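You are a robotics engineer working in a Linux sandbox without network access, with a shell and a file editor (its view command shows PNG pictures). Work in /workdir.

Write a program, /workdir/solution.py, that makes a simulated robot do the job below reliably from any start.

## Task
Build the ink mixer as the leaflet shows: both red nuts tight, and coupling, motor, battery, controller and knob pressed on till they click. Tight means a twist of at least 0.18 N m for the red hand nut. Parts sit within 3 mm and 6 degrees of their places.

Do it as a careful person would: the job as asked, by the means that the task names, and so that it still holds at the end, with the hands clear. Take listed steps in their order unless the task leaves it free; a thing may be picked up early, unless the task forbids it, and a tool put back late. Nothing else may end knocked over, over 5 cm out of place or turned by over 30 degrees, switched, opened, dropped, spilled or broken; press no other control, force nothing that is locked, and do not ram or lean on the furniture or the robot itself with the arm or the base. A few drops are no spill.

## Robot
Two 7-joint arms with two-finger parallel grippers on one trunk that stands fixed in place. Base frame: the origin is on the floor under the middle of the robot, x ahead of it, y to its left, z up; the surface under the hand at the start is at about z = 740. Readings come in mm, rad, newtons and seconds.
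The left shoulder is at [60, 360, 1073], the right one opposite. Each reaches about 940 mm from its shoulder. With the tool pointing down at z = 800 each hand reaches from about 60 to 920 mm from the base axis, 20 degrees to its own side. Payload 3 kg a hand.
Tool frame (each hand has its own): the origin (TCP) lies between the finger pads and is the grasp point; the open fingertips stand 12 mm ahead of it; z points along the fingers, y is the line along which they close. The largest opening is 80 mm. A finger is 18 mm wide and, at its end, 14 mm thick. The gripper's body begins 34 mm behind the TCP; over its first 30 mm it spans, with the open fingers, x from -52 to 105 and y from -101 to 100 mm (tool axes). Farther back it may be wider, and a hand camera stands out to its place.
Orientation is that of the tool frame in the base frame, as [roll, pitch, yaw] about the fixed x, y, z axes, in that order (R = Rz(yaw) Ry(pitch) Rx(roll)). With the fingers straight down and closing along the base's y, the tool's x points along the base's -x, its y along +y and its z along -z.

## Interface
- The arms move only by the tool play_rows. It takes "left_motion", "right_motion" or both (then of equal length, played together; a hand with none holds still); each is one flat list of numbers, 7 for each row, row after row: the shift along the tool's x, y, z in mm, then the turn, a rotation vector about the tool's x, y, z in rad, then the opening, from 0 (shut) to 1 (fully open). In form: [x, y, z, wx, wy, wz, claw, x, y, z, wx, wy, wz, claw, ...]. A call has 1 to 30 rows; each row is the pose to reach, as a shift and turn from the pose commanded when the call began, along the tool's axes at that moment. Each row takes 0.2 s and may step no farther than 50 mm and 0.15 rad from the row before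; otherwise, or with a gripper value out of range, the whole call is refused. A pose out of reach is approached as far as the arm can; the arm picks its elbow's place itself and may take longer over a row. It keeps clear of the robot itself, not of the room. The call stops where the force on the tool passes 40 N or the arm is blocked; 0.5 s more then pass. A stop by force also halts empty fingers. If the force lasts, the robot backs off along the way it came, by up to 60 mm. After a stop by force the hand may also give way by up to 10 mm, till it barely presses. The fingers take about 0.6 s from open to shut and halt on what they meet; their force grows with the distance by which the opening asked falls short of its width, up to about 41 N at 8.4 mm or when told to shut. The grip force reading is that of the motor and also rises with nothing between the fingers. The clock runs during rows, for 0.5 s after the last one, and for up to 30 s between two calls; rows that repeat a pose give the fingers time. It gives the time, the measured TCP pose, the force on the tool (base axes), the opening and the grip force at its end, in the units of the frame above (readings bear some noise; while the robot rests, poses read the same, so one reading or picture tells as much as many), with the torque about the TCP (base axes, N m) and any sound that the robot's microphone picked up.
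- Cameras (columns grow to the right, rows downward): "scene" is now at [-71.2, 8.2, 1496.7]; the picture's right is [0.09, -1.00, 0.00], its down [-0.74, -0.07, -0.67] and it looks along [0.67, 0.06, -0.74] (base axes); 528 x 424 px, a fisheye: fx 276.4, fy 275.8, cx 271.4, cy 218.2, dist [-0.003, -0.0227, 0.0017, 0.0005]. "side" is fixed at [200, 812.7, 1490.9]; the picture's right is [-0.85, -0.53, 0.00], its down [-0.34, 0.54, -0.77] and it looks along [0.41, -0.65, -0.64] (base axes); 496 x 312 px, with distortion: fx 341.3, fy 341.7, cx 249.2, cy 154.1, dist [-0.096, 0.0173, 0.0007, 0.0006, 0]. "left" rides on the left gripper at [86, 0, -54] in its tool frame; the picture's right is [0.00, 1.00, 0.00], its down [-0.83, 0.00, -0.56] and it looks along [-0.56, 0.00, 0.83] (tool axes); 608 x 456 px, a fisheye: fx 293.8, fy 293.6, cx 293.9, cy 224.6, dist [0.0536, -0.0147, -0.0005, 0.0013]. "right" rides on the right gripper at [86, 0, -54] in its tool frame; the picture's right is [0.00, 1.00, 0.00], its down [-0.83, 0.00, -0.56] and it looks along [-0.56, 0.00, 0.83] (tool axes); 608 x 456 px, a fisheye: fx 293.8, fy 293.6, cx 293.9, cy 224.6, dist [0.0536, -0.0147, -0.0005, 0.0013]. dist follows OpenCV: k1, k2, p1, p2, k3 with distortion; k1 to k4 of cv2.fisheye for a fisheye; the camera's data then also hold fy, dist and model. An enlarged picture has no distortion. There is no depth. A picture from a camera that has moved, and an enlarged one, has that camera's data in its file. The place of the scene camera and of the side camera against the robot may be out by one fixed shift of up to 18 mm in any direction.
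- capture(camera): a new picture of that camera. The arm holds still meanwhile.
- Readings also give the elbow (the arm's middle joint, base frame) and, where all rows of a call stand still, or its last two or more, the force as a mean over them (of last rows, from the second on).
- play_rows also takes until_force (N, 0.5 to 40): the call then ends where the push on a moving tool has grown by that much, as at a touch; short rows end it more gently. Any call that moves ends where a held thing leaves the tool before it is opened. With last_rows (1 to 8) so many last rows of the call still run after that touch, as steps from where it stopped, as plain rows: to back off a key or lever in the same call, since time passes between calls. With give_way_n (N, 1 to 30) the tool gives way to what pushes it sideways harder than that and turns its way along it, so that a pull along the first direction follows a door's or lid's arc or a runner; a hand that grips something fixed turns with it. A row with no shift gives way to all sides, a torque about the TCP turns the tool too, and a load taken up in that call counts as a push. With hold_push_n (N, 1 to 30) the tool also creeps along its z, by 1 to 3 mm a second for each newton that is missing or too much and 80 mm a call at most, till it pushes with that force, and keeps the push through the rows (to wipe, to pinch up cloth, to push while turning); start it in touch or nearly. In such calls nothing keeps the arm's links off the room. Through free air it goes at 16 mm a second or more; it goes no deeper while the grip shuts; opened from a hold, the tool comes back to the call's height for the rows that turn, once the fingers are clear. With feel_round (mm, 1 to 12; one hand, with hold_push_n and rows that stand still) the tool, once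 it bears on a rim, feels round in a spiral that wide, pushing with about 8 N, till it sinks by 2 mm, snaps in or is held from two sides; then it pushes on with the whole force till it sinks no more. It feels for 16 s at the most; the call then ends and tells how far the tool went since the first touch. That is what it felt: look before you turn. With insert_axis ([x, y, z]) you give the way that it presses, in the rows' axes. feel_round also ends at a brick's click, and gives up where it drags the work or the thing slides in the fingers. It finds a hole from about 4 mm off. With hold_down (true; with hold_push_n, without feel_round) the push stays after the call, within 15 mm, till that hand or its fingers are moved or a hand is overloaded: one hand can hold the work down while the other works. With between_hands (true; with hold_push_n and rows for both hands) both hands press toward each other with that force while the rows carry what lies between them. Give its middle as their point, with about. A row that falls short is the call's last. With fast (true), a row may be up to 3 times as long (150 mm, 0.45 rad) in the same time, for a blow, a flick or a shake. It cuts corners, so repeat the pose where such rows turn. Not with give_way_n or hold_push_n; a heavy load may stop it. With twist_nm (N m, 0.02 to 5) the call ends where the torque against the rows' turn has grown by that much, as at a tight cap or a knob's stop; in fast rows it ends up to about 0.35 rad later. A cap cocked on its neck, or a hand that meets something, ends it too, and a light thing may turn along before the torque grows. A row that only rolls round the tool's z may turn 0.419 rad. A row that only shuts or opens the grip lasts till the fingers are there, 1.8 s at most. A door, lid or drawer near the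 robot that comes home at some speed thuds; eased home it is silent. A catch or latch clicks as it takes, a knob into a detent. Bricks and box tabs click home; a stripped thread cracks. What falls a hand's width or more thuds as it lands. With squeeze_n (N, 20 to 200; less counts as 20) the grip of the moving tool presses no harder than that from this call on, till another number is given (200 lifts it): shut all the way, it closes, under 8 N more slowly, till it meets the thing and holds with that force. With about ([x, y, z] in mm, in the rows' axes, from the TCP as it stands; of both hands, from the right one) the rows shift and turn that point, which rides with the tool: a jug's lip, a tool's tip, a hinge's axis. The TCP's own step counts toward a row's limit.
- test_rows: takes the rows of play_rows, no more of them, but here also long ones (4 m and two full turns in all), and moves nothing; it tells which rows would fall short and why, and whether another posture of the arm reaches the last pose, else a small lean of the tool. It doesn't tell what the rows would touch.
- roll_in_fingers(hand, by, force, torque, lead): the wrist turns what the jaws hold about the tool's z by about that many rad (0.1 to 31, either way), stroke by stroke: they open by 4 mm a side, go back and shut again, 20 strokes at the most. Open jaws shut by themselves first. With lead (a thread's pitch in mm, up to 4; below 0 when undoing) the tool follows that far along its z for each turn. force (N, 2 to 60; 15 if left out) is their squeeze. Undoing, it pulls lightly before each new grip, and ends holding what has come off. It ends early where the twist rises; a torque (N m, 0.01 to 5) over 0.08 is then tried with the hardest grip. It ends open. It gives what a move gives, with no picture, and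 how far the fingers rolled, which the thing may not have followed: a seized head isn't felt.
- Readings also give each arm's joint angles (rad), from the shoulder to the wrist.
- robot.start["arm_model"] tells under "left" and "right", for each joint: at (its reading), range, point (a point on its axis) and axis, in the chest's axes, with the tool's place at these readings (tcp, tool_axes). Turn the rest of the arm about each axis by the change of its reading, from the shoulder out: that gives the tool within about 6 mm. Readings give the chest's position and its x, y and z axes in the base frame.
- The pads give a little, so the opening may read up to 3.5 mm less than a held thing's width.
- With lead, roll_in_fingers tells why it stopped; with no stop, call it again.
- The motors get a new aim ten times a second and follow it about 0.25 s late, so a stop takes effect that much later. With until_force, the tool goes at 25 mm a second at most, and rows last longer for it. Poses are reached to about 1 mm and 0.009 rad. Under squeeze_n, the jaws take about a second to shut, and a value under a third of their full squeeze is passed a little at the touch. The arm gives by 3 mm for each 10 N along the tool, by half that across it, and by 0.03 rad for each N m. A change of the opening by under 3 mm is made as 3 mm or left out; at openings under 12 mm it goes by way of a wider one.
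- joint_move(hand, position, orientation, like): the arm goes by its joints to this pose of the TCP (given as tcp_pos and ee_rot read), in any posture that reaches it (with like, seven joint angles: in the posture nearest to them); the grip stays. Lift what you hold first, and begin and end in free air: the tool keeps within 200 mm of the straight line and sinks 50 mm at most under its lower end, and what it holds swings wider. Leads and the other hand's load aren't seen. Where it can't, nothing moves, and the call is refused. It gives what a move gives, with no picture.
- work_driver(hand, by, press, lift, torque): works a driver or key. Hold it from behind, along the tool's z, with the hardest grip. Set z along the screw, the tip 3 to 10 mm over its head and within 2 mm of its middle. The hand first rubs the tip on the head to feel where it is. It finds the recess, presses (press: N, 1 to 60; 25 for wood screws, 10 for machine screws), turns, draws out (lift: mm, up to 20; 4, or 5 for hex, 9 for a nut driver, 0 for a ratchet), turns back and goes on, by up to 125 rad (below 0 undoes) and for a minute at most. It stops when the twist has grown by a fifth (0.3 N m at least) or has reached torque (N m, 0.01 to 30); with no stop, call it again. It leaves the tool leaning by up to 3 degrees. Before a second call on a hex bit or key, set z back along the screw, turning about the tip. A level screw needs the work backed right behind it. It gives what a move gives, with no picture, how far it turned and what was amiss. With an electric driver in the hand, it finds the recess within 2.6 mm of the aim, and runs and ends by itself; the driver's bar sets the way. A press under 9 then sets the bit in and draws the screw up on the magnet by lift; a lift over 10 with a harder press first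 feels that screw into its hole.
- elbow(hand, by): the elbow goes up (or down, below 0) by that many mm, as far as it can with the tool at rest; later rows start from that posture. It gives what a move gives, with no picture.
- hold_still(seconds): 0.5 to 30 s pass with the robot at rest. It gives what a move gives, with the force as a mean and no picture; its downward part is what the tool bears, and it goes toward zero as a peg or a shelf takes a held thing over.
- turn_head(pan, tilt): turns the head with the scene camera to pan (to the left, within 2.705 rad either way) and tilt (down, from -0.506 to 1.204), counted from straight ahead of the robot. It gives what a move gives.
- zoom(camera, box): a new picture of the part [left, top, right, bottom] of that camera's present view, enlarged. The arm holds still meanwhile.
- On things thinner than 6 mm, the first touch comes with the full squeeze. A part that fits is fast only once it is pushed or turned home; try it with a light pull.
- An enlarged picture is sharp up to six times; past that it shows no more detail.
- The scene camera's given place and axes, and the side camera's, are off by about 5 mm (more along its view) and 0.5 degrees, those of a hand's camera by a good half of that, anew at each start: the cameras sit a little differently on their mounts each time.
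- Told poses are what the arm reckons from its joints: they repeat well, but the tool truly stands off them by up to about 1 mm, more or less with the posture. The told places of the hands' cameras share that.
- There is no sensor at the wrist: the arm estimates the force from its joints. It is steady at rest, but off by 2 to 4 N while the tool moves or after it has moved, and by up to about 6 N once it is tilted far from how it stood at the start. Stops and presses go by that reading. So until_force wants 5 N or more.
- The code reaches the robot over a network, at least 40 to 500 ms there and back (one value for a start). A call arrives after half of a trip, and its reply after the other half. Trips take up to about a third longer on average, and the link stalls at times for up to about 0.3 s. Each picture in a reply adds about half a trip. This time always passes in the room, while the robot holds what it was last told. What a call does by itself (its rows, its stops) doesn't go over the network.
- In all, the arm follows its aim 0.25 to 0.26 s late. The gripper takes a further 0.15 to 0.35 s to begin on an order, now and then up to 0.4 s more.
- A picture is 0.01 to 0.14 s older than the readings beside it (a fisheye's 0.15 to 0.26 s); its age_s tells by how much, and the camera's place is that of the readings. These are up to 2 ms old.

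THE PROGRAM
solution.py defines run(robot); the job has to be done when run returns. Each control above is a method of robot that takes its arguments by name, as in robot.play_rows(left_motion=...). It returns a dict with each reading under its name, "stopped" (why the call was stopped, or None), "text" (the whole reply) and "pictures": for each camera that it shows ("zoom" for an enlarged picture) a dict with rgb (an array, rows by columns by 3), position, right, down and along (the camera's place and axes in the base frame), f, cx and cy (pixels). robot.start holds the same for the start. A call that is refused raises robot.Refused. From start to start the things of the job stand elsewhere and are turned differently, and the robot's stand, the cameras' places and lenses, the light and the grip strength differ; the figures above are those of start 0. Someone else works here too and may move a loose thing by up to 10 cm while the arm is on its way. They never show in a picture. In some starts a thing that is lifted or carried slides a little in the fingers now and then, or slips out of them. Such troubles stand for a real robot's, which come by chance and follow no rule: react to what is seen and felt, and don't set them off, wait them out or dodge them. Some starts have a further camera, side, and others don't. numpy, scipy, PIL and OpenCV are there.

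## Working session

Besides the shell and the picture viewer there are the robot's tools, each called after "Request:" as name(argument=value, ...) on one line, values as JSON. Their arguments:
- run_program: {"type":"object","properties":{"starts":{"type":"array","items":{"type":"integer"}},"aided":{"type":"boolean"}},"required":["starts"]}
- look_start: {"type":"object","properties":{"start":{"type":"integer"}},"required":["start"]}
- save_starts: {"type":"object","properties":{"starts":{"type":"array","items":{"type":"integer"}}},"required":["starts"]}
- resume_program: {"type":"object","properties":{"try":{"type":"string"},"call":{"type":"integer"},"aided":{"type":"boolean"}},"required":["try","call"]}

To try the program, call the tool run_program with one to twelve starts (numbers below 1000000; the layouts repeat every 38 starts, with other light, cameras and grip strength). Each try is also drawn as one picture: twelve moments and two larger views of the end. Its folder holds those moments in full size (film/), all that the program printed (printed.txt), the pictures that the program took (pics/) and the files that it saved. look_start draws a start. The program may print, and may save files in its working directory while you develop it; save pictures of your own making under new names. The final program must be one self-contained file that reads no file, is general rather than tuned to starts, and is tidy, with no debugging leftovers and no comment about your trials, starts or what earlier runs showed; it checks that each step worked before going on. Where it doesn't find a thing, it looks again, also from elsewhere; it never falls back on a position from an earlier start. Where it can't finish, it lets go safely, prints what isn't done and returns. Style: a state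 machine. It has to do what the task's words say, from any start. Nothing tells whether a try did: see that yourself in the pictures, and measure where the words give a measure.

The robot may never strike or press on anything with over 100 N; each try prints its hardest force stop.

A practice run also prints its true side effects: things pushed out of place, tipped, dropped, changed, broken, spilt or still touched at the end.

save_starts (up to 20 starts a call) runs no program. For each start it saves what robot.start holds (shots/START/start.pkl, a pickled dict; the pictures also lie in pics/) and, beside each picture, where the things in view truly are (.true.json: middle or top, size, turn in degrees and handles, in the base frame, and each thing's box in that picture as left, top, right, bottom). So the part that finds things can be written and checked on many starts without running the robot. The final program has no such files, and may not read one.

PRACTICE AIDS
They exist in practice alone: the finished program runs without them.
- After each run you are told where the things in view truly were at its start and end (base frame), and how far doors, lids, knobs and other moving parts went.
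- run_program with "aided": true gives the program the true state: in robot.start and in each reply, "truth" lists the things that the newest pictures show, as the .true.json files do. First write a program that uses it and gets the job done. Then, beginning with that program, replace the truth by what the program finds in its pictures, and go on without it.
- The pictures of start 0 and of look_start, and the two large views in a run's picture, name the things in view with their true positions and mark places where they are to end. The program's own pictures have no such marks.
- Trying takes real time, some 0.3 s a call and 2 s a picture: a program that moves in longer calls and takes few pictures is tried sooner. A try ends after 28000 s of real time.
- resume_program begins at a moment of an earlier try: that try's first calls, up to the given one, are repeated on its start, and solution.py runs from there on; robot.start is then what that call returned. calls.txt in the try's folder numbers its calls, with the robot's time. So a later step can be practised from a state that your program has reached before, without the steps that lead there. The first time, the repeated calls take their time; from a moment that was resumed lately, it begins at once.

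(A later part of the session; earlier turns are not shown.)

```bash
cd /workdir && cat src/25_bench*; cat dev/hook.py dev/rec.py dev/mk.sh dev/bk.sh dev/ed.py
```

```text
# ------------------------------------------------------------------ the bench

BALL = 65.0


class Thing:
    """Something on the table. frame is None while its place is unknown.

    not_at are the places where a close look didn't find it.
    """

    def __init__(self, name, frame=None):
        self.name, self.kind, self.frame = name, KINDS[name], frame
        self.shape, self.fitted, self.not_at = self.kind.shape, False, []

    @property
    def middle(self):
        return place(self.frame, self.shape.centre)

    @property
    def points(self):
        return place(self.frame, self.shape.points)


class Relief:
    """A map of heights over the table."""

    CELL, CORNER, SIZE = 2.0, np.array([150.0, -800.0]), (500, 900)

    def __init__(self, heights):
        self.heights = heights

    @classmethod
    def cells(cls, points):
        cells = ((points[..., :2] - cls.CORNER) / cls.CELL).astype(int)
        return cells[..., 0].clip(0, cls.SIZE[0] - 1), cells[..., 1].clip(0, cls.SIZE[1] - 1)

    @classmethod
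    def grid(cls, step):
        """Points on the table, step mm apart."""
        x, y = np.mgrid[step / 2:cls.SIZE[0] * cls.CELL:step, step / 2:cls.SIZE[1] * cls.CELL:step]
        return np.dstack([x + cls.CORNER[0], y + cls.CORNER[1], np.full(x.shape, TABLE)])

    def at(self, points):
        return self.heights[self.cells(points)]

    def grown(self, margin):
        size = 2 * int(round(margin / self.CELL)) + 1
        return Relief(cv2.dilate(self.heights, cv2.getStructuringElement(cv2.MORPH_ELLIPSE, (size, size))))

    @cached_property
    def under_ball(self):
        """How high the centre of a ball on the relief is, on a coarser grid."""
        x, y = np.mgrid[-8:9, -8:9] * 4 * self.CELL
        squares = BALL ** 2 - x ** 2 - y ** 2
        coarse = cv2.dilate(self.heights, np.ones((9, 9), np.uint8))[2::4, 2::4]
        return grey_dilation(coarse, footprint=squares > 0, structure=np.sqrt(np.abs(squares)))

    def ball_room(self, centres):
        """For each set of balls, how far it stays above the relief."""
        x, y = self.cells(centres)
        return (centres[..., 2] - self.under_ball[x // 4, y // 4]).min(-1)

    def room(self, frames, points):
        """For each frame, how far the points that ride with it stay above the relief."""
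        rooms = []
        for some in np.array_split(frames.astype(np.float32), 1 + len(frames) * len(points) // 500000):
            placed = points.astype(np.float32) @ some[:, :3, :3].transpose(0, 2, 1) + some[:, None, :3, 3]
            rooms.append((placed[..., 2] - self.at(placed)).min(1))
        return np.concatenate(rooms)


class Bench:
    """What is known about the table and the things on it."""

    WOOD = np.array([0.18, 0.22], np.float32)

    def __init__(self, parts):
        self.stand, self.parts, self.fixtures = Thing("stand", np.eye(4)), parts, []
        self.clutter = np.full(Relief.SIZE, TABLE, np.float32)
        self.top = np.ones(Relief.SIZE, bool)

    def things(self, *without):
        return [t for t in (self.stand, *self.fixtures, *self.parts) if t.frame is not None and t not in without]

    def others(self, *without):
        """The things that may hide others, as (shape, frame)."""
        return [(t.shape, t.frame) for t in self.things(*without) if t.name != "board"]

    def relief(self, *without):
        heights = self.clutter.copy()
        for thing in self.things(*without):
            points = place(thing.frame, thing.shape.skin)
            np.maximum.at(heights, Relief.cells(points), points[:, 2].astype(np.float32))
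        return Relief(heights)

    def spots(self, step, *without):
        """Places where a thing may lie, on each level that is near."""
        grid = Relief.grid(step).reshape(-1, 3)
        grid = grid[cv2.erode(self.top.astype(np.uint8), np.ones((15, 15), np.uint8))[Relief.cells(grid)] > 0]
        loose = [part for part in self.parts if not part.fitted]
        heights = self.relief(*loose, *without).heights
        square = np.ones((int(1.5 * step / Relief.CELL),) * 2, np.uint8)
        level = cv2.morphologyEx(heights, cv2.MORPH_OPEN, np.ones((9, 9), np.uint8))
        low, high = (Relief(each(level, square)).at(grid) for each in (cv2.erode, cv2.dilate))
        return np.vstack([np.c_[grid[:, :2], low], np.c_[grid[:, :2], high][high > low + 3]])

    def read_survey(self, pictures):
        """Calibrates the cameras and maps everything that the pictures of a survey show."""
        cameras = list(dict.fromkeys(picture.camera for picture in pictures))
        for camera in cameras:
            ratios = [p.ratios[p.clear][::7] for p in pictures if p.camera is camera]
            camera.grey = np.median(np.vstack(ratios), 0) - self.WOOD
        if not self.find_mixer(pictures):
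            return False
        self.map_clutter(pictures)
        self.find_boards(pictures)
        self.find_parts([part for part in self.parts if not part.fitted], pictures)
        return True

    def find_mixer(self, pictures):
        """Searches for the stand and calibrates the cameras by it. It is nearly the same from both ends."""
        kind, grid, group = self.stand.kind, Relief.grid(48).reshape(-1, 3), self.group
        guesses = search(kind, kind.stances(LEVEL, 12), tinted_spots(kind, grid, pictures), 8, pictures)
        cameras = list(dict.fromkeys(picture.camera for picture in pictures))
        before, trials = [camera.mount for camera in cameras], []
        for frame in [g @ turn("z", angle) for g in guesses[:1] for angle in (0, np.pi)]:
            frame = calibrate(group, frame, pictures, (12, 8, 5, 3, 1.5))
            trials.append((fit(group, frame, pictures, (1.5,), ON_TABLE), [camera.mount for camera in cameras]))
            for camera, mount in zip(cameras, before):
                camera.mount = mount
        best, mounts = max(trials, key=lambda trial: trial[0].share, default=(Fit(None), before))
        if best.share < 0.5:
            return False
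        self.shift_mixer(best.frame @ inverse(self.stand.frame))
        for camera, mount in zip(cameras, mounts):
            camera.mount = mount
        return True

    def map_clutter(self, pictures):
        """Marks the table's top, and raises a mound over each large patch that isn't wood."""
        step = 5
        grid = Relief.grid(step)
        points, wood, say = grid.reshape(-1, 3), 0, 0
        for picture in pictures:
            tints = cv2.remap(picture.ratios, picture.pixels(grid).astype(np.float32), None, cv2.INTER_LINEAR)
            weight = (picture.shows(points) * (picture.scale(points) - 0.3).clip(0) ** 2).reshape(grid.shape[:2])
            wood, say = wood + weight * (length(tints - picture.camera.grey - self.WOOD) < 0.125), say + weight
        bare = cv2.blur(wood / (say + 1e-6), (3, 3)) > 0.45
        bare |= self.stand.shape.distance(local(self.stand.frame, grid + 5 * UP)) < 15
        foreign = cv2.morphologyEx((~bare).astype(np.uint8), cv2.MORPH_OPEN, np.ones((90 // step,) * 2, np.uint8))
        front = int(np.median(bare.argmax(0)[bare.any(0)]))
        top = foreign == 0
        top[:front] = False
        foreign[:front + 3] = 0
        depth = step * cv2.distanceTransform(foreign * (say > 0.002), cv2.DIST_L2, 3)
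        size = Relief.SIZE[::-1]
        self.clutter = cv2.resize(TABLE + np.minimum(3 * depth, 270), size)
        self.top = cv2.resize(top.astype(np.uint8), size, interpolation=cv2.INTER_NEAREST) > 0

    def find_boards(self, pictures):
        """Finds the two low boards that the parts come on. The left one carries two pegs."""
        self.fixtures, kind = [], KINDS["board"]
        stances = np.array([turn("z", angle) for angle in np.radians(np.arange(-12, 13, 1.5))])
        for group in places(kind, search(kind, stances, self.spots(24, self.stand), 4, pictures), 2, 290):
            found = max((appraise(kind, each[0], pictures, self.others(), reaches=(8, 4, 1.5), freedom=ON_TABLE)
                         for each in places(kind, group, 4, 8)), key=lambda each: each.share)
            if found.share > 0.45:
                self.fixtures.append(Thing("board", shift(*found.frame[:2, 3], TABLE) @ turn("z", heading(found.frame[:3, 0]))))
        self.fixtures += [Thing("pegs", board.frame) for board in self.fixtures if board.middle[1] > 150]

    def find_parts(self, parts, pictures, spots=None):
        """Gives each part the best of the poses found for its kind that no other thing has taken."""
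        for part in parts:
            part.frame = None
        spots, offers = self.spots(24) if spots is None else spots, []
        spots = spots[sum(picture.shows(spots) * picture.say(spots) for picture in pictures) > 0.6]
        for name in dict.fromkeys(part.name for part in parts):
            kind = KINDS[name]
            near = spots if kind.tint is None else tinted_spots(kind, spots, pictures)
            guesses = search(kind, kind.stances(kind.rests, 6), near, 4, pictures)
            for group in places(kind, guesses, 5, 20 + kind.shape.radius / 4):
                found = identify(kind, group, 3, pictures, reaches=(6, 3, 1.5))[0]
                if self.top[Relief.cells(place(found.frame, kind.shape.points))].mean() > 0.9:
                    offers.append((found, name))
        for found, name in sorted(offers, key=lambda offer: -offer[0].score):
            part = next((part for part in parts if part.name == name and part.frame is None), None)
            if part and found.score > 0.22 and not self.taken(part, found.frame):
                part.frame = found.frame

    def review(self, lost, pictures):
        """Looks for a lost part, and for all other loose ones that aren't where they were."""
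        moved = [lost]
        for part in self.parts:
            if part is not lost and not part.fitted:
                seen = Fit(None) if part.frame is None else appraise(part.kind, part.frame, pictures, self.others(part, lost))
                if part.frame is None or seen.views > 1.5 and seen.share < 0.35:
                    moved.append(part)
        self.find_parts(moved, pictures)

    def taken(self, thing, frame):
        """Whether a pose would put a thing into another, or where it was seen not to be."""
        if any(length(spot - place(frame, thing.shape.centre)) < 12 for spot in thing.not_at):
            return True
        for other in self.things(thing, *self.fixtures):
            for a, b in (((thing.shape, frame), (other.shape, other.frame)), ((other.shape, other.frame), (thing.shape, frame))):
                if (b[0].distance(local(b[1], place(a[1], a[0].inside))) < -1).mean() > 0.2:
                    return True
            if length(other.middle - place(frame, thing.shape.centre)) < 15:
                return True
        return False

    def recognise(self, part, pictures):
        """The best pose for a part near where it is expected, and the best one turned otherwise."""
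        kind, others, reaches = part.kind, self.others(part), (5, 2.5, 1.2, 0.7)
        spots = self.spots(18, part)
        spots = spots[length((spots - part.middle)[:, :2]) < 26]
        guesses = search(kind, kind.stances(kind.rests, 4), spots, 3, pictures)
        fits = identify(kind, np.concatenate([part.frame[None], guesses]), 5, pictures, others, reaches=reaches)
        fits += [appraise(kind, fits[0].frame @ kind.spun(*twin), pictures, others, reaches=reaches)
                 for twin in (("x", np.pi), ("y", np.pi), ("z", kind.period / 2))]
        fits.sort(key=lambda each: -each.evidence)
        best = fits[0]
        if lean(best.frame) * kind.shape.radius < 1:
            upright = nudged(best.frame, np.r_[0, 0, 0, vector_of(swing(best.frame[:3, 2], UP))], middles(kind, best.frame))
            best = appraise(kind, upright, pictures, others, reaches=(1.2, 0.7), freedom=FLAT)
        rivals = [each for each in fits if kind.angle(each.frame, best.frame) > 0.6]
        return best, rivals[0] if rivals else Fit(None)

    @property
    def mixer(self):
        return [self.stand] + [part for part in self.parts if part.fitted]

    @property
    def group(self):
        return Group([(thing.shape, thing.frame) for thing in self.mixer])

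    def shift_mixer(self, change):
        for thing in self.mixer:
            thing.frame = change @ thing.frame

    def track_mixer(self, pictures, others=(), reaches=(4, 2, 1, 0.7)):
        """Refits the stand with all that is on it. Tells whether the pictures bear it out."""
        found = fit(self.group, self.stand.frame, pictures, reaches,
                    (30, 30, 3, 0.004, 0.004, 0.3), [*self.others(*self.mixer), *others])
        if found.share > 0.4:
            self.shift_mixer(found.frame @ inverse(self.stand.frame))
        return found.share > 0.4


# ---- development hook (never part of the final program)
import pickle, time, os, types
RESUME = None  #R
_STD = ("time:", "left_", "right_", "chest", "head pan", "left joints", "right joints")
_n = [0]
import builtins
def _log(*a, **k):
    with open('log.txt', 'a') as f: builtins.print(*a, file=f)
_pics = []
_call = Link.call
def _r(a, k=1): return np.round(np.asarray(a, float), k).tolist()
import re
def _short(t): return re.sub(r"; the commanded pose[^|]*", "", t.replace("the force on the tool changed by as much as was asked", "TOUCH")).replace("stopped in row", "row")
def _logged(self, control, **kw):
    before = self.reply
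    r = _call(self, control, **kw); _n[0] += 1
    extra = [l for l in r["text"].splitlines() if l.strip() and not l.startswith(_STD + ("stops so far",))]
    opts = {k: v for k, v in kw.items() if not k.endswith("motion") and k != "insert_axis"}
    side = kw.get("hand") or ("left" if "left_motion" in kw else "right")
    if r["stopped"] == "refused": _log("     REFUSED", control, r["text"][:200])
    if control not in ("zoom", "capture") and (opts or r["stopped"] or extra):
        _log("     #%d %s %s at %s F%s w%.1f %s" % (_n[0], side[0], " ".join("%s=%s" % (k[:5], v) for k, v in opts.items()), _r(r[side + "_tcp_pos"]), _r(r[side + "_ft_force"], 0), r[side + "_gripper_width"], _short(" | ".join(extra))[:420]))
    if control not in ("zoom", "capture"): _post.append((_n[0], control, side, r[side + "_joint angles"], r[side + "_elbow"], r[side + "_tcp_pos"], r[side + "_ee_rot"]))
    return r
_post = []
Link.call = _logged
_pinit = Picture.__init__
def _pi(self, data, camera, blinds=()):
    _pinit(self, data, camera, blinds); self.n = _n[0]; self.raw = {k: v for k, v in data.items() if k != "rgb"}
Picture.__init__ = _pi
def _fs(f): return "%s L%.1f sh%.2f ev%.0f sc%.2f" % (_r(f.frame[:3, 3]), np.degrees(lean(f.frame)), f.share, f.evidence, f.score) if f.frame is not None else "-"
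_recs = []
def _bench(B): return dict(clutter=B.clutter, top=B.top, stand=B.stand.frame, fix=[(t.name, t.frame) for t in B.fixtures], parts=[{k: v for k, v in p.__dict__.items() if k not in ("kind", "shape")} for p in B.parts])
def _pp(P): return [dict(n=p.n, raw=p.raw, mount=p.camera.mount, grey=p.camera.grey, blinds=[f for _, f in p.blinds]) for p in P]
def _wrap(cls, name, show, pics):
    f = getattr(cls, name)
    def g(self, *a, **k):
        B = self if isinstance(self, Bench) else self.bench
        rec = dict(what=name, n=_n[0], bench=_bench(B), pics=_pp(pics(a)))
        before = {id(t): t.frame for t in B.things()}; before["hold"] = getattr(self, "hold", None)
        if a and isinstance(a[0], Thing): rec["part"] = B.parts.index(a[0])
        if name == "measure_hold": rec.update(part=B.parts.index(self.part), hold=self.hold, tool=self.arm.tool)
        r = f(self, *a, **k); rec["after"] = _bench(B); _recs.append(rec)
        if name == "recognise": rec["best"] = r[0].frame
        _log("    ", name, [p["n"] for p in rec["pics"]], show(self, a, r, before)); return r
    setattr(cls, name, g)
_fit = fit; _last = [None]
def fit(*a, **k):
    _last[0] = _fit(*a, **k); return _last[0]
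_wrap(Bench, "recognise", lambda s, a, r, b: _fs(r[0]) + " rival " + _fs(r[1]), lambda a: a[1])
_wrap(Bench, "track_mixer", lambda s, a, r, b: "%s sh%.2f d%s rot%s" % (r, _last[0].share, _r((s.stand.frame - b[id(s.stand)])[:3, 3]), _r(1000 * vector_of(s.stand.frame @ inverse(b[id(s.stand)])), 0)), lambda a: a[0])
_wrap(Builder, "measure_hold", lambda s, a, r, b: "%s sh%.2f d%s rot%s" % (r, _fit(s.part.shape, s.part.frame, a[:1], (0.7,)).share, _r(place(s.hold, s.part.shape.centre) - place(b["hold"], s.part.shape.centre)), _r(1000 * vector_of(s.hold @ inverse(b["hold"])), 0)), lambda a: a[:1])
_seen = [None]; _inspect = Scout.inspect
def _insp(self, *a):
    _seen[0] = _inspect(self, *a); return _seen[0]
Scout.inspect = _insp
_travel = Arm.travel
def _trav(self, target, *a, **k):
    r = _travel(self, target, *a, **k)
    if not r: _log("     TRAVEL SHORT", self.side, "miss %.0f" % self.misses(target), "to", _r(target[:3, 3], 0), "tilt %.0f" % tilt_of(target), "joints", _r(self.reading("joint angles"), 2))
    return r
Arm.travel = _trav
_wrap(Bench, "review", lambda s, a, r, b: "", lambda a: a[1])
_wrap(Bench, "read_survey", lambda s, a, r, b: r, lambda a: a[0])
def _snap(J, state):
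    return dict(state=state.__name__, n=_n[0], bench=_bench(J.bench), arms=[(a.camera.mount, a.camera.grey, a.opening) for a in J.planner.arms],
                step=J.steps.index(J.step) if J.step else None, part=J.bench.parts.index(J.part) if J.part else None, tries=dict(J.tries), hold=J.hold, staging=J.staging, origin=J.origin, reviewed=J.reviewed, flags=[(s.fast, s.shaken) for s in J.steps], failed=list(J.planner.failed),
                arm=J.planner.arms.index(J.arm) if J.arm else None,
                move=J.move and (J.planner.arms.index(J.move.arm), J.move.grasp, J.move.grip.__dict__, J.move.goal))
def _restore(J, s):
    B, d, A = J.bench, s["bench"], J.planner.arms
    B.clutter, B.top, B.stand.frame = d["clutter"], d["top"], d["stand"]; B.fixtures = [Thing(*t) for t in d["fix"]]
    for p, v in zip(B.parts, d["parts"]): p.__dict__.update(v)
    for a, v in zip(A, s["arms"]): a.camera.mount, a.camera.grey, a.opening = v
    J.step = None if s["step"] is None else J.steps[s["step"]]; J.part = None if s["part"] is None else B.parts[s["part"]]
    J.tries, J.hold, J.staging = Counter(s["tries"]), s["hold"], s["staging"]; J.arm = None if s["arm"] is None else A[s["arm"]]
    J.origin, J.reviewed, J.planner.failed = s.get("origin"), s.get("reviewed", False), s.get("failed", [])
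    for t, v in zip(J.steps, s.get("flags", [(t.part.fitted, False) for t in J.steps])): t.fast, t.shaken = v
    if s["move"]: J.move = Move(A[s["move"][0]], s["move"][1], types.SimpleNamespace(**s["move"][2]), s["move"][3])
    _n[0] = s["n"]
    return getattr(J, s["state"])
def run(robot):
    first, snaps = robot.start, []
    if RESUME:
        saved = pickle.load(open("/workdir/runs/%s/dev.pkl" % RESUME[0], "rb")); first = saved["first"]
        J = Builder(types.SimpleNamespace(start=first)); J.link.robot, J.link.reply = robot, robot.start
        snaps = [s for s in saved["snaps"] if s["n"] <= RESUME[1]]
        s = [s for s in snaps if s["n"] == RESUME[1]][0]; state = _restore(J, s); snaps = [s for s in snaps if s["n"] < RESUME[1]]
    else:
        J = Builder(robot); state = J.survey
    try:
        while state:
            snaps.append(_snap(J, state)); name = state.__name__
            if name == "next_step" and STOP and J.step and J.step.name == STOP: break
            _log("[%d] t%.0f %s %s" % (_n[0], J.link.reply["time"], name, J.part.name if J.part else ""), flush=True)
            state = state()
            if name == "plan" and not J.move: _log("     NO PLAN")
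            if name == "plan" and J.move:
                m = J.move; T = J.part.frame @ m.grasp; E = m.goal @ m.grasp
                _log("     %s %s w%d z%.0f tilt %.0f->%.0f lean %.0f->%.0f to %s" % ("STAGE" if J.staging else "SEAT", m.arm.side, m.grip.width, m.grasp[2, 3], tilt_of(T) * np.sign(T[2, 0]), tilt_of(E) * np.sign(E[2, 0]), np.degrees(lean(J.part.frame)), np.degrees(lean(m.goal)), _r(m.goal[:2, 3], 0)))
            if name == "check" and J.step.part.frame is not None:
                _log("     seat error", _r(local(J.seat(J.step, J.step.socket), J.step.part.frame[:3, 3])), _fs(_seen[0]) if _seen[0] else None, "fast" * J.step.fast)
            if name in ("survey", "search"):
                _log("     found", " ".join("%s%s" % (p.name[:3], "?" if p.frame is None else "(%.0f,%.0f L%.0f)" % (*p.middle[:2], np.degrees(lean(p.frame)))) for p in J.bench.parts if not p.fitted))
            if name in ("survey", "tune_cameras"):
                _log("     mounts", [(_r(a.camera.mount[:3, 3]), _r(1000 * vector_of(a.camera.mount), 0)) for a in J.planner.arms], "stand", _r(J.bench.stand.frame[:3, 3]))
    finally:
        pickle.dump(dict(first={k: v for k, v in first.items()}, snaps=snaps, recs=_recs, post=_post), open("dev.pkl", "wb"))
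STOP = None
from viz import *
import functools
@functools.lru_cache(None)
def index(run):
    return [(f, json.load(open(f))) for f in sorted(glob.glob(f'/workdir/runs/{run}/pics/*.json')) if not f.endswith('true.json')]
def dev(run): return pickle.load(open(f'/workdir/runs/{run}/dev.pkl','rb'))
def picture(run, p, camera=None):
    raw=p['raw']
    f=min(index(run), key=lambda e: np.abs(np.array(e[1]['position'])-raw['position']).sum()+abs(e[1]['f']-raw['f'])+abs(e[1]['cx']-raw['cx'])+100*abs(e[1].get('age_s',0)-raw.get('age_s',0)))[0]
    if camera is None:
        camera=Camera(); camera.mount,camera.grey=p['mount'],p['grey']
    pic=Picture({**raw,'rgb':np.array(Image.open(f[:-5]+'.png').convert('RGB'))},camera,list(zip((FINGER,FINGER,PALM),p['blinds'])))
    pic.n=p['n']; return pic
def bench_of(d):
    parts=[Thing(p['name']) for p in d['parts']]
    for p,v in zip(parts,d['parts']): p.__dict__.update(v)
    B=Bench(parts); B.clutter,B.top,B.stand.frame=d['clutter'],d['top'],d['stand']; B.fixtures=[Thing(*t) for t in d['fix']]
    return B
def r1(a,k=1): return np.round(np.asarray(a,float),k).tolist()
import types
def job(run,n=None,state=None,part=None):
    """A Builder restored from a snapshot, without a robot."""
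    d=dev(run); J=Builder(types.SimpleNamespace(start=d['first']))
    s=[s for s in d['snaps'] if (n is None or s['n']==n) and (state is None or s['state']==state) and (part is None or s['part'] is not None and s['bench']['parts'][s['part']]['name']==part)][0]
    B,b,A=J.bench,s['bench'],J.planner.arms
    B.clutter,B.top,B.stand.frame=b['clutter'],b['top'],b['stand']; B.fixtures=[Thing(*t) for t in b['fix']]
    for p,v in zip(B.parts,b['parts']): p.__dict__.update(v)
    for a,v in zip(A,s['arms']): a.camera.mount,a.camera.grey,a.opening=v
    J.step=None if s['step'] is None else J.steps[s['step']]; J.part=None if s['part'] is None else B.parts[s['part']]
    J.hold=s['hold']; J.arm=None if s['arm'] is None else A[s['arm']]
    if s['move']: J.move=Move(A[s['move'][0]],s['move'][1],types.SimpleNamespace(**s['move'][2]),s['move'][3])
    return J
def topview(B,extra=()):
    h=B.relief().heights; im=cv2.applyColorMap((np.clip((h-740)/130,0,1)**.5*255).astype('uint8'),cv2.COLORMAP_TURBO)[...,::-1].copy(); im[~B.top]//=3
    for P in extra:
        for x,y in zip(*Relief.cells(np.asarray(P))): cv2.circle(im,(int(y),int(x)),1,(255,255,255),-1)
    return im[::-1,::-1][60:,80:]
def shots(run,ns,size=300,half=None,bare=True,key='after'):
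    """Crops of the recorded pictures at some call numbers, with the part's fit."""
    ims=[]
    for r in dev(run)['recs']:
        if r['n'] in ns and 'part' in r:
            B=bench_of(r[key]); p=B.parts[r['part']]; fr=r.get('best',p.frame)
            for q in r['pics']:
                pic=picture(run,q); c=(place(fr,p.shape.centre),half or p.shape.radius*1.25)
                if bare: ims.append(draw(pic,[],size,c))
                ims.append(draw(pic,[(p.shape,fr)],size,c))
    return ims
#!/bin/bash
# dev/mk.sh [run call [stop-after-part]]: build solution.py with the hook, resuming from a snapshot
cd /workdir; dev/bk.sh dev/hook.py
if [ -n "$2" ]; then sed -i "s/^RESUME = None  #R/RESUME = ('$1', $2)/" solution.py; fi
if [ -n "$3" ]; then sed -i "s/^STOP = None/STOP = '$3'/" solution.py; fi
python3 -c "import ast;ast.parse(open('solution.py').read())"
sed -i 's/^def run(robot):$/def run(robot):/' solution.py
#!/bin/bash
# keep a copy of the sources, then build
d=/workdir/bak/$(date +%d_%H%M%S); mkdir -p $d; cp /workdir/src/*.py $d/; cat /workdir/src/*.py $@ > /workdir/solution.py
def sub(p,a,b):
    p='/workdir/'+p; s=open(p).read(); assert s.count(a)==1,(p,a[:80],s.count(a)); open(p,'w').write(s.replace(a,b))
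def between(p,a,b,new):
    p='/workdir/'+p; s=open(p).read(); assert s.count(a)==1,(p,a,s.count(a)); i=s.index(a); j=s.index(b,i+1) if b else len(s); open(p,'w').write(s[:i]+new+s[j:])
```

```bash
cd /workdir && cat src/20_vision*
```

```text
# ------------------------------------------------------------------ pictures and fitting

class Camera:
    """What is learnt about a camera: its true place against its told one, and how it shows grey."""

    def __init__(self):
        self.mount, self.grey = np.eye(4), np.zeros(2, np.float32)


class Picture:
    """One picture. blinds are the (shape, frame) of the hand's parts in it."""

    PAD = 60

    def __init__(self, data, camera, blinds=()):
        self.rgb = np.asarray(data["rgb"])
        axes = np.column_stack([data["right"], data["down"], data["along"]])
        self.told = pose(data["position"], Rotation.from_matrix(axes).as_matrix())
        self.camera, self.blinds = camera, list(blinds)
        self.focal = np.array([data["f"], data.get("fy", data["f"])], float)
        self.middle = np.array([data["cx"], data["cy"]], float)
        self.fisheye = np.array(data["dist"][:4], float) if data.get("model") == "fisheye" else None
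        self.levels, self.votes = {}, {}

    @property
    def frame(self):
        return self.told @ self.camera.mount

    @property
    def eye(self):
        return self.frame[:3, 3]

    def bend(self, angle):
        if self.fisheye is None:
            return np.tan(np.minimum(angle, 1.5))
        return angle * np.polyval([*self.fisheye[::-1], 1], angle ** 2)

    def pixels(self, points):
        seen = local(self.frame, points)
        off = np.hypot(seen[..., 0], seen[..., 1]) + 1e-9
        return self.middle + self.focal * seen[..., :2] * (self.bend(np.arctan2(off, seen[..., 2])) / off)[..., None]

    def rays(self, pixels):
        flat = (np.asarray(pixels, float) - self.middle) / self.focal
        angles = np.linspace(0, 1.45, 600)
        angle = np.interp(length(flat), self.bend(angles), angles)[..., None]
        return np.concatenate([unit(flat) * np.sin(angle), np.cos(angle)], -1) @ self.frame[:3, :3].T

    def on_level(self, pixels, z):
        rays = self.rays(pixels)
        return self.eye + rays * (z - self.eye[2]) / np.minimum(rays[..., 2:], -1e-3)

    def scale(self, point):
        """Pixels for each mm at a point."""
        return self.focal[0] / length(point - self.eye)

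    def frames(self, pixels, margin=4):
        inside = ((pixels > margin) & (pixels < np.array(self.rgb.shape[1::-1]) - 1 - margin)).all(-1)
        return inside if self.fisheye is None else inside & (length(pixels - self.middle) < 1.08 * self.focal[0])

    def shows(self, points, others=()):
        """Which points lie in the picture and behind neither a hand nor one of the others."""
        shown = self.frames(self.pixels(points))
        middle, eye = points.mean(0), self.eye
        spread = length(points - middle).max()
        for (shape, frame), grow in [(b, 1.5) for b in self.blinds] + [(o, -0.3) for o in others]:
            centre = place(frame, shape.centre)
            nearest = eye + (middle - eye) * np.clip(dot(centre - eye, middle - eye) / dot(middle - eye, middle - eye), 0, 1)
            if length(centre - nearest) < shape.radius + spread:
                shown &= ~shape.hides(local(frame, points), local(frame, eye), grow)
        return shown

    def slopes(self, blur):
        """The colour gradients along columns and rows, scaled to the height of a step."""
        blur = 2 ** (round(2 * np.log2(max(blur, 1))) / 2)
        if blur not in self.levels:
            image = np.log(cv2.GaussianBlur(self.rgb.astype(np.float32), (0, 0), blur) + 40) * (0.5 + blur)
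            self.levels[blur] = [cv2.Sobel(image, cv2.CV_32F, x, 1 - x, scale=0.125) for x in (1, 0)]
        return self.levels[blur]

    def strength(self, pixels, across, blur):
        """How strong an edge runs through each pixel, square to the direction across."""
        where = pixels.astype(np.float32)
        x, y = (cv2.remap(s, where, None, cv2.INTER_LINEAR, borderMode=cv2.BORDER_REPLICATE) for s in self.slopes(blur))
        c, s = across[..., :1].astype(np.float32), across[..., 1:].astype(np.float32)
        return np.maximum(length(c * x + s * y) - length(c * y - s * x), 0)

    @cached_property
    def clear(self):
        """A mask of the pixels that show the room."""
        rows, columns = self.rgb.shape[:2]
        pixels = np.mgrid[2:columns:4, 2:rows:4].T
        points = self.eye + 200 * self.rays(pixels.reshape(-1, 2))
        return cv2.resize(self.shows(points).reshape(pixels.shape[:2]).astype(np.uint8), (columns, rows)) > 0

    @cached_property
    def ratios(self):
        logs = np.log(cv2.GaussianBlur(self.rgb.astype(np.float32), (0, 0), 1.0) + 5)
        return logs[..., :2] - logs[..., 1:]

    def likeness(self, tint, pixels=None):
        """How well pixels bear a tint, paled by glare or not, from 0 to 1."""
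        tints = (self.ratios if pixels is None else sample(self.ratios, pixels)) - self.camera.grey
        depth = np.clip(dot(tints, tint) / (tint @ tint + 1e-9), 0.6, 1.5)
        return np.exp(-0.5 * (length(tints - depth[..., None] * tint) / (0.08 + 0.1 * length(tint) * depth)) ** 2)

    def say(self, points):
        """How much the picture counts at some points, by their nearness."""
        return np.clip((self.scale(points) - 0.45) / 0.4, 0, 1)

    def ballot(self, image):
        """Values from 0 to 1 as votes for or against, with a blank margin and none where the room is hidden."""
        return np.pad(((image - 0.4) * 100).astype(np.int8) * self.clear, self.PAD)

    def edge_votes(self, spread):
        """For eight directions, whether an edge runs that way within some pixels of each pixel."""
        if spread not in self.votes:
            x, y = self.slopes(spread / 2.5)
            xx, xy, yy = dot(x, x), dot(x, y), dot(y, y)
            disc = cv2.getStructuringElement(cv2.MORPH_ELLIPSE, (2 * int(spread * 0.6) + 1,) * 2)
            layers = []
            for angle in np.arange(8) * np.pi / 8:
                along = np.float32(np.cos(2 * angle)) * (xx - yy) / 2 + np.float32(np.sin(2 * angle)) * xy
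                step = np.maximum(np.sqrt(np.abs((xx + yy) / 2 - along)) - 1.5 * np.sqrt(np.abs((xx + yy) / 2 + along)), 0) ** 2
                layers.append(self.ballot(cv2.GaussianBlur(cv2.dilate(step / (step + 0.05 ** 2), disc), (0, 0), spread / 2.5)))
            self.votes[spread] = np.array(layers)
        return self.votes[spread]


def sample(image, pixels):
    return cv2.remap(image, pixels.reshape(1, -1, 2).astype(np.float32), None, cv2.INTER_LINEAR)[0]


class Trace:
    """A shape's edge points in one picture, and the picture's edges within reach of each."""

    FAINT = 0.022

    def __init__(self, picture, shape, frame, reach, others):
        points, along, contour = shape.edges(local(frame, picture.eye))
        points, along = place(frame, points), along @ frame[:3, :3].T
        across = np.cross(along, unit(points - picture.eye))
        keep = picture.shows(points, others) & (length(across) > 0.25)
        self.picture, self.points, self.across = picture, points[keep], unit(across[keep])
        self.extent = length(across[keep]) * shape.spacing
        self.contour = contour[keep]
        if len(self.points):
            self.search(along[keep], reach)

    def search(self, along, reach):
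        picture = self.picture
        pixels = picture.pixels(self.points)
        normal = unit((picture.pixels(self.points + along) - pixels)[:, ::-1] * (1, -1))
        scale = dot(picture.pixels(self.points + self.across) - pixels, normal)
        normal, scale = normal * np.sign(scale)[:, None], np.abs(scale)
        self.grain = 1 / np.median(scale)
        span = max(reach / self.grain, 3)
        blur = max(1.0, span / 14)
        offsets = np.linspace(-span, span, 2 * int(span / (0.7 * blur)) + 3)
        line = pixels[:, None] + normal[:, None] * offsets[:, None]
        profile = picture.strength(line, normal[:, None], blur)
        before, here, after = profile[:, :-2], profile[:, 1:-1], profile[:, 2:]
        peak = (here > before) & (here >= after)
        exact = 0.5 * (after - before) / np.maximum(2 * here - before - after, 1e-9)
        self.offsets = (offsets[1:-1] + np.where(peak, exact, 0) * (offsets[1] - offsets[0])) / scale[:, None]
        self.heights = np.where(peak, here ** 2 / (here ** 2 + self.FAINT ** 2), 0) * (0.5 + 0.5 * here / (here.max(1, keepdims=True) + 1e-9))

    def match(self, moved, width):
        """Where the edges pull points that have moved across by some mm, and how surely."""
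        width = max(width, 0.8 * self.grain)
        pull = self.heights * np.exp(-0.5 * ((self.offsets - moved[:, None]) / width) ** 2)
        return dot(pull, self.offsets) / (pull.sum(1) + 1e-9), pull.max(1)


class Fit:
    """A pose, the share of its edges that the pictures bear out, and the evidence in mm of edge."""

    def __init__(self, frame, share=0.0, evidence=-np.inf, extent=0.0):
        self.frame, self.share, self.evidence, self.extent = frame, share, evidence, extent
        self.colour, self.views = 0.6, 0.0

    @property
    def score(self):
        return self.share * (0.6 + 0.4 * self.colour) * self.views / (self.views + 0.6)


FREE = (30, 30, 30, 0.6, 0.6, 0.6)
FLAT = (30, 30, 4, 0.002, 0.002, 0.6)
ON_TABLE = (30, 30, 0.3, 0.001, 0.001, 0.6)


def settle(traces, levers, reach, trust, stiffness, gone, damping):
    """The step that lays traces on the pictures' edges, against a spring already stretched by gone."""
    step = np.zeros(len(gone))
    for width in reach * np.array([0.6, 0.5, 0.4, 0.3, 0.25, 0.2, 0.2]):
        system, pull = stiffness + damping, damping @ step - stiffness @ gone
        for trace, lever in zip(traces, levers):
            aim, sure = trace.match(lever @ step, width)
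            weight = trust * sure * trace.extent * np.where(trace.contour, 1, 0.4) / max(width, trace.grain) ** 2
            system, pull = system + (lever.T * weight) @ lever, pull + lever.T @ (weight * aim)
        step = np.linalg.solve(system, pull)
    return step


def fit(shape, frame, pictures, reaches=(4, 1.5, 0.8), freedom=FREE, others=(), axes=np.eye(3)):
    """Moves a shape till its edges lie on those of the pictures.

    reaches are the search widths of the rounds; freedom is how far the pose may be off,
    along and about the axes.
    """
    stiffness = np.kron(np.eye(2), axes) / np.array(freedom, float) ** 2 @ np.kron(np.eye(2), axes.T)
    gone = np.zeros(6)
    for reach in reaches:
        traces = [t for t in (Trace(p, shape, frame, reach, others) for p in pictures) if len(t.points)]
        if not traces:
            return Fit(frame)
        pivot = place(frame, shape.centre)
        levers = [np.c_[t.across, np.cross(t.points - pivot, t.across)] for t in traces]
        damping = np.diag(np.r_[np.ones(3) * 0.05, np.ones(3) * shape.radius ** 2] / reach ** 2)
        step = settle(traces, levers, reach, 0.2, stiffness, gone, damping)
        frame, gone = nudged(frame, step, pivot), gone + step
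    sure = np.concatenate([t.match(lever @ step, 0.4)[1] for t, lever in zip(traces, levers)])
    extent = np.concatenate([t.extent * np.where(t.contour, 1, 0.5) for t in traces])
    return Fit(frame, dot(sure, extent) / extent.sum(), dot(sure - 0.4, extent), extent.sum())


def calibrate(shape, frame, pictures, reaches):
    """Fits the cameras' mounts together with the pose of a shape that stands on the table."""
    cameras = list(dict.fromkeys(p.camera for p in pictures))
    stiffness = np.diag(1 / np.array(ON_TABLE + (3, 3, 3, 0.006, 0.006, 0.006) * len(cameras)) ** 2)
    gone = np.zeros(len(stiffness))
    for reach in reaches:
        traces = [t for t in (Trace(p, shape, frame, reach, ()) for p in pictures) if len(t.points)]
        pivot, levers = place(frame, shape.centre), []
        for trace in traces:
            lever = np.zeros((len(trace.points), 1 + len(cameras), 6))
            lever[:, 0] = np.c_[trace.across, np.cross(trace.points - pivot, trace.across)]
            across, points = trace.across @ trace.picture.frame[:3, :3], local(trace.picture.frame, trace.points)
            lever[:, 1 + cameras.index(trace.picture.camera)] = -np.c_[across, np.cross(points, across)]
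            levers.append(lever.reshape(len(lever), -1))
        step = settle(traces, levers, reach, 0.03, stiffness, gone, np.zeros_like(stiffness))
        frame, gone = nudged(frame, step[:6], pivot), gone + step
        for camera, change in zip(cameras, step[6:].reshape(-1, 6)):
            camera.mount = camera.mount @ pose(change[:3], rotation_of(change[3:]))
    return frame


def poll(kind, frames, offsets, picture, spread):
    """The picture's votes for each pose at each offset, and how many of the pose's points have a say."""
    shape, pad = kind.shape, picture.PAD
    votes, voters = np.zeros((len(frames), len(offsets)), np.float32), np.zeros(len(frames), np.float32)
    centres = frames[:, :3, :3] @ shape.centre + frames[:, :3, 3]
    middles, weights = picture.pixels(centres), picture.say(centres)
    chosen = np.flatnonzero(picture.frames(middles, -0.5 * shape.radius) & (weights > 0))
    if not len(chosen):
        return votes, voters
    layers = picture.edge_votes(int(np.clip(2 ** round(np.log2(spread * np.median(picture.scale(centres[chosen])))), 2, 16)))
    if kind.tint is not None:
        layers = np.concatenate([layers, picture.ballot(picture.likeness(kind.tint))[None]])
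    rows, columns = layers.shape[1:]
    clear = np.pad(picture.clear, pad)
    for some in np.array_split(chosen, 1 + len(chosen) * len(offsets) // 20000):
        turned, origins = frames[some, :3, :3].transpose(0, 2, 1), frames[some, None, :3, 3]
        sketch = shape.sketches[((turned @ (picture.eye - centres[some])[..., None])[..., 0] @ SIGHTS.T).argmax(1)]
        points = sketch[..., :3] @ turned + origins
        pixels = picture.pixels(points)
        layer = np.rint(heading(picture.pixels(points + sketch[..., 3:] @ turned) - pixels) * 8 / np.pi).astype(int) % 8
        if kind.tint is not None:
            pixels = np.concatenate([pixels, picture.pixels(shape.inside @ turned + origins)], 1)
            layer = np.c_[layer, np.full((len(some), len(shape.inside)), 8)]
        x, y = np.moveaxis(np.rint(pixels + pad).clip(0, (columns - 1, rows - 1)).astype(int), -1, 0)
        moves = np.rint(picture.pixels(centres[some, None] + offsets) - middles[some, None]).astype(np.int32) @ (1, columns)
        places = ((layer * rows + y) * columns + x).astype(np.int32)[:, :, None] + moves.astype(np.int32)[:, None]
        votes[some] = layers.take(places, mode="clip").sum(1, dtype=np.int16) * weights[some, None] / 100 / x.shape[1]
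        voters[some] = clear[y, x].mean(1) * weights[some]
    return votes, voters


def tinted_spots(kind, spots, pictures):
    """The spots near which most pictures show the kind's tint."""
    votes = np.zeros(len(spots))
    for picture in pictures:
        near = cv2.dilate(cv2.blur(picture.likeness(kind.tint) * picture.clear, (5, 5)), np.ones((41, 41)))
        points = spots + 10 * UP
        votes += (sample(near, picture.pixels(points)) - 0.4) * picture.shows(points) * picture.say(points)
    return spots[votes > 0]


def search(kind, stances, spots, step, pictures):
    """Tries the stances on a grid of 6 x 6 steps round each spot. Gives poses, the likeliest first."""
    frames = np.repeat(stances[None], len(spots), 0)
    frames[..., :3, 3] += spots[:, None]
    frames = frames.reshape(-1, 4, 4)
    offsets = (np.mgrid[:6, :6, :1].reshape(3, -1).T - (2.5, 2.5, 0)) * step
    votes, voters = np.zeros((len(frames), len(offsets)), np.float32), 0.7
    for picture in pictures:
        more = poll(kind, frames, offsets, picture, 0.7 * step)
        votes, voters = votes + more[0], voters + more[1]
    frames[:, :3, 3] += offsets[votes.argmax(1)]
    return frames[np.argsort(-votes.max(1) / voters)]


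def middles(kind, frames):
    return frames[..., :3, :3] @ kind.shape.centre + frames[..., :3, 3]


def places(kind, frames, count, apart):
    """Groups poses round the first few of them that lie some mm apart."""
    groups = []
    while len(frames) and len(groups) < count:
        near = length((middles(kind, frames) - middles(kind, frames[0]))[:, :2]) < apart
        groups.append(frames[near])
        frames = frames[~near]
    return groups


def appraise(kind, frame, pictures, others=(), **options):
    """Fits a pose and scores it by its edges, its colour and how well it is seen."""
    pictures = [p for p in pictures if p.say(middles(kind, frame)) > 0.2]
    result = fit(kind.shape, frame, pictures, others=others, **options)
    if kind.reversible and result.frame[2, 2] < 0:
        result.frame = result.frame @ kind.spun("x", np.pi)
    if result.extent:
        inside = place(result.frame, kind.shape.inside)
        shown = np.array([p.shows(inside, others) * p.say(inside) for p in pictures])
        result.views = shown.mean(1).sum()
        if kind.tint is not None:
            result.colour = (shown * [p.likeness(kind.tint, p.pixels(inside)) for p in pictures]).sum() / (shown.sum() + 1)
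    return result


def identify(kind, frames, count, pictures, others=(), **options):
    """Fits the first few differently turned poses of one place, the best first."""
    fits = []
    while len(frames) and len(fits) < count:
        fits.append(appraise(kind, frames[0], pictures, others, **options))
        frames = frames[kind.angle(frames, frames[0]) > 0.6]
    return sorted(fits, key=lambda each: -each.evidence)
```

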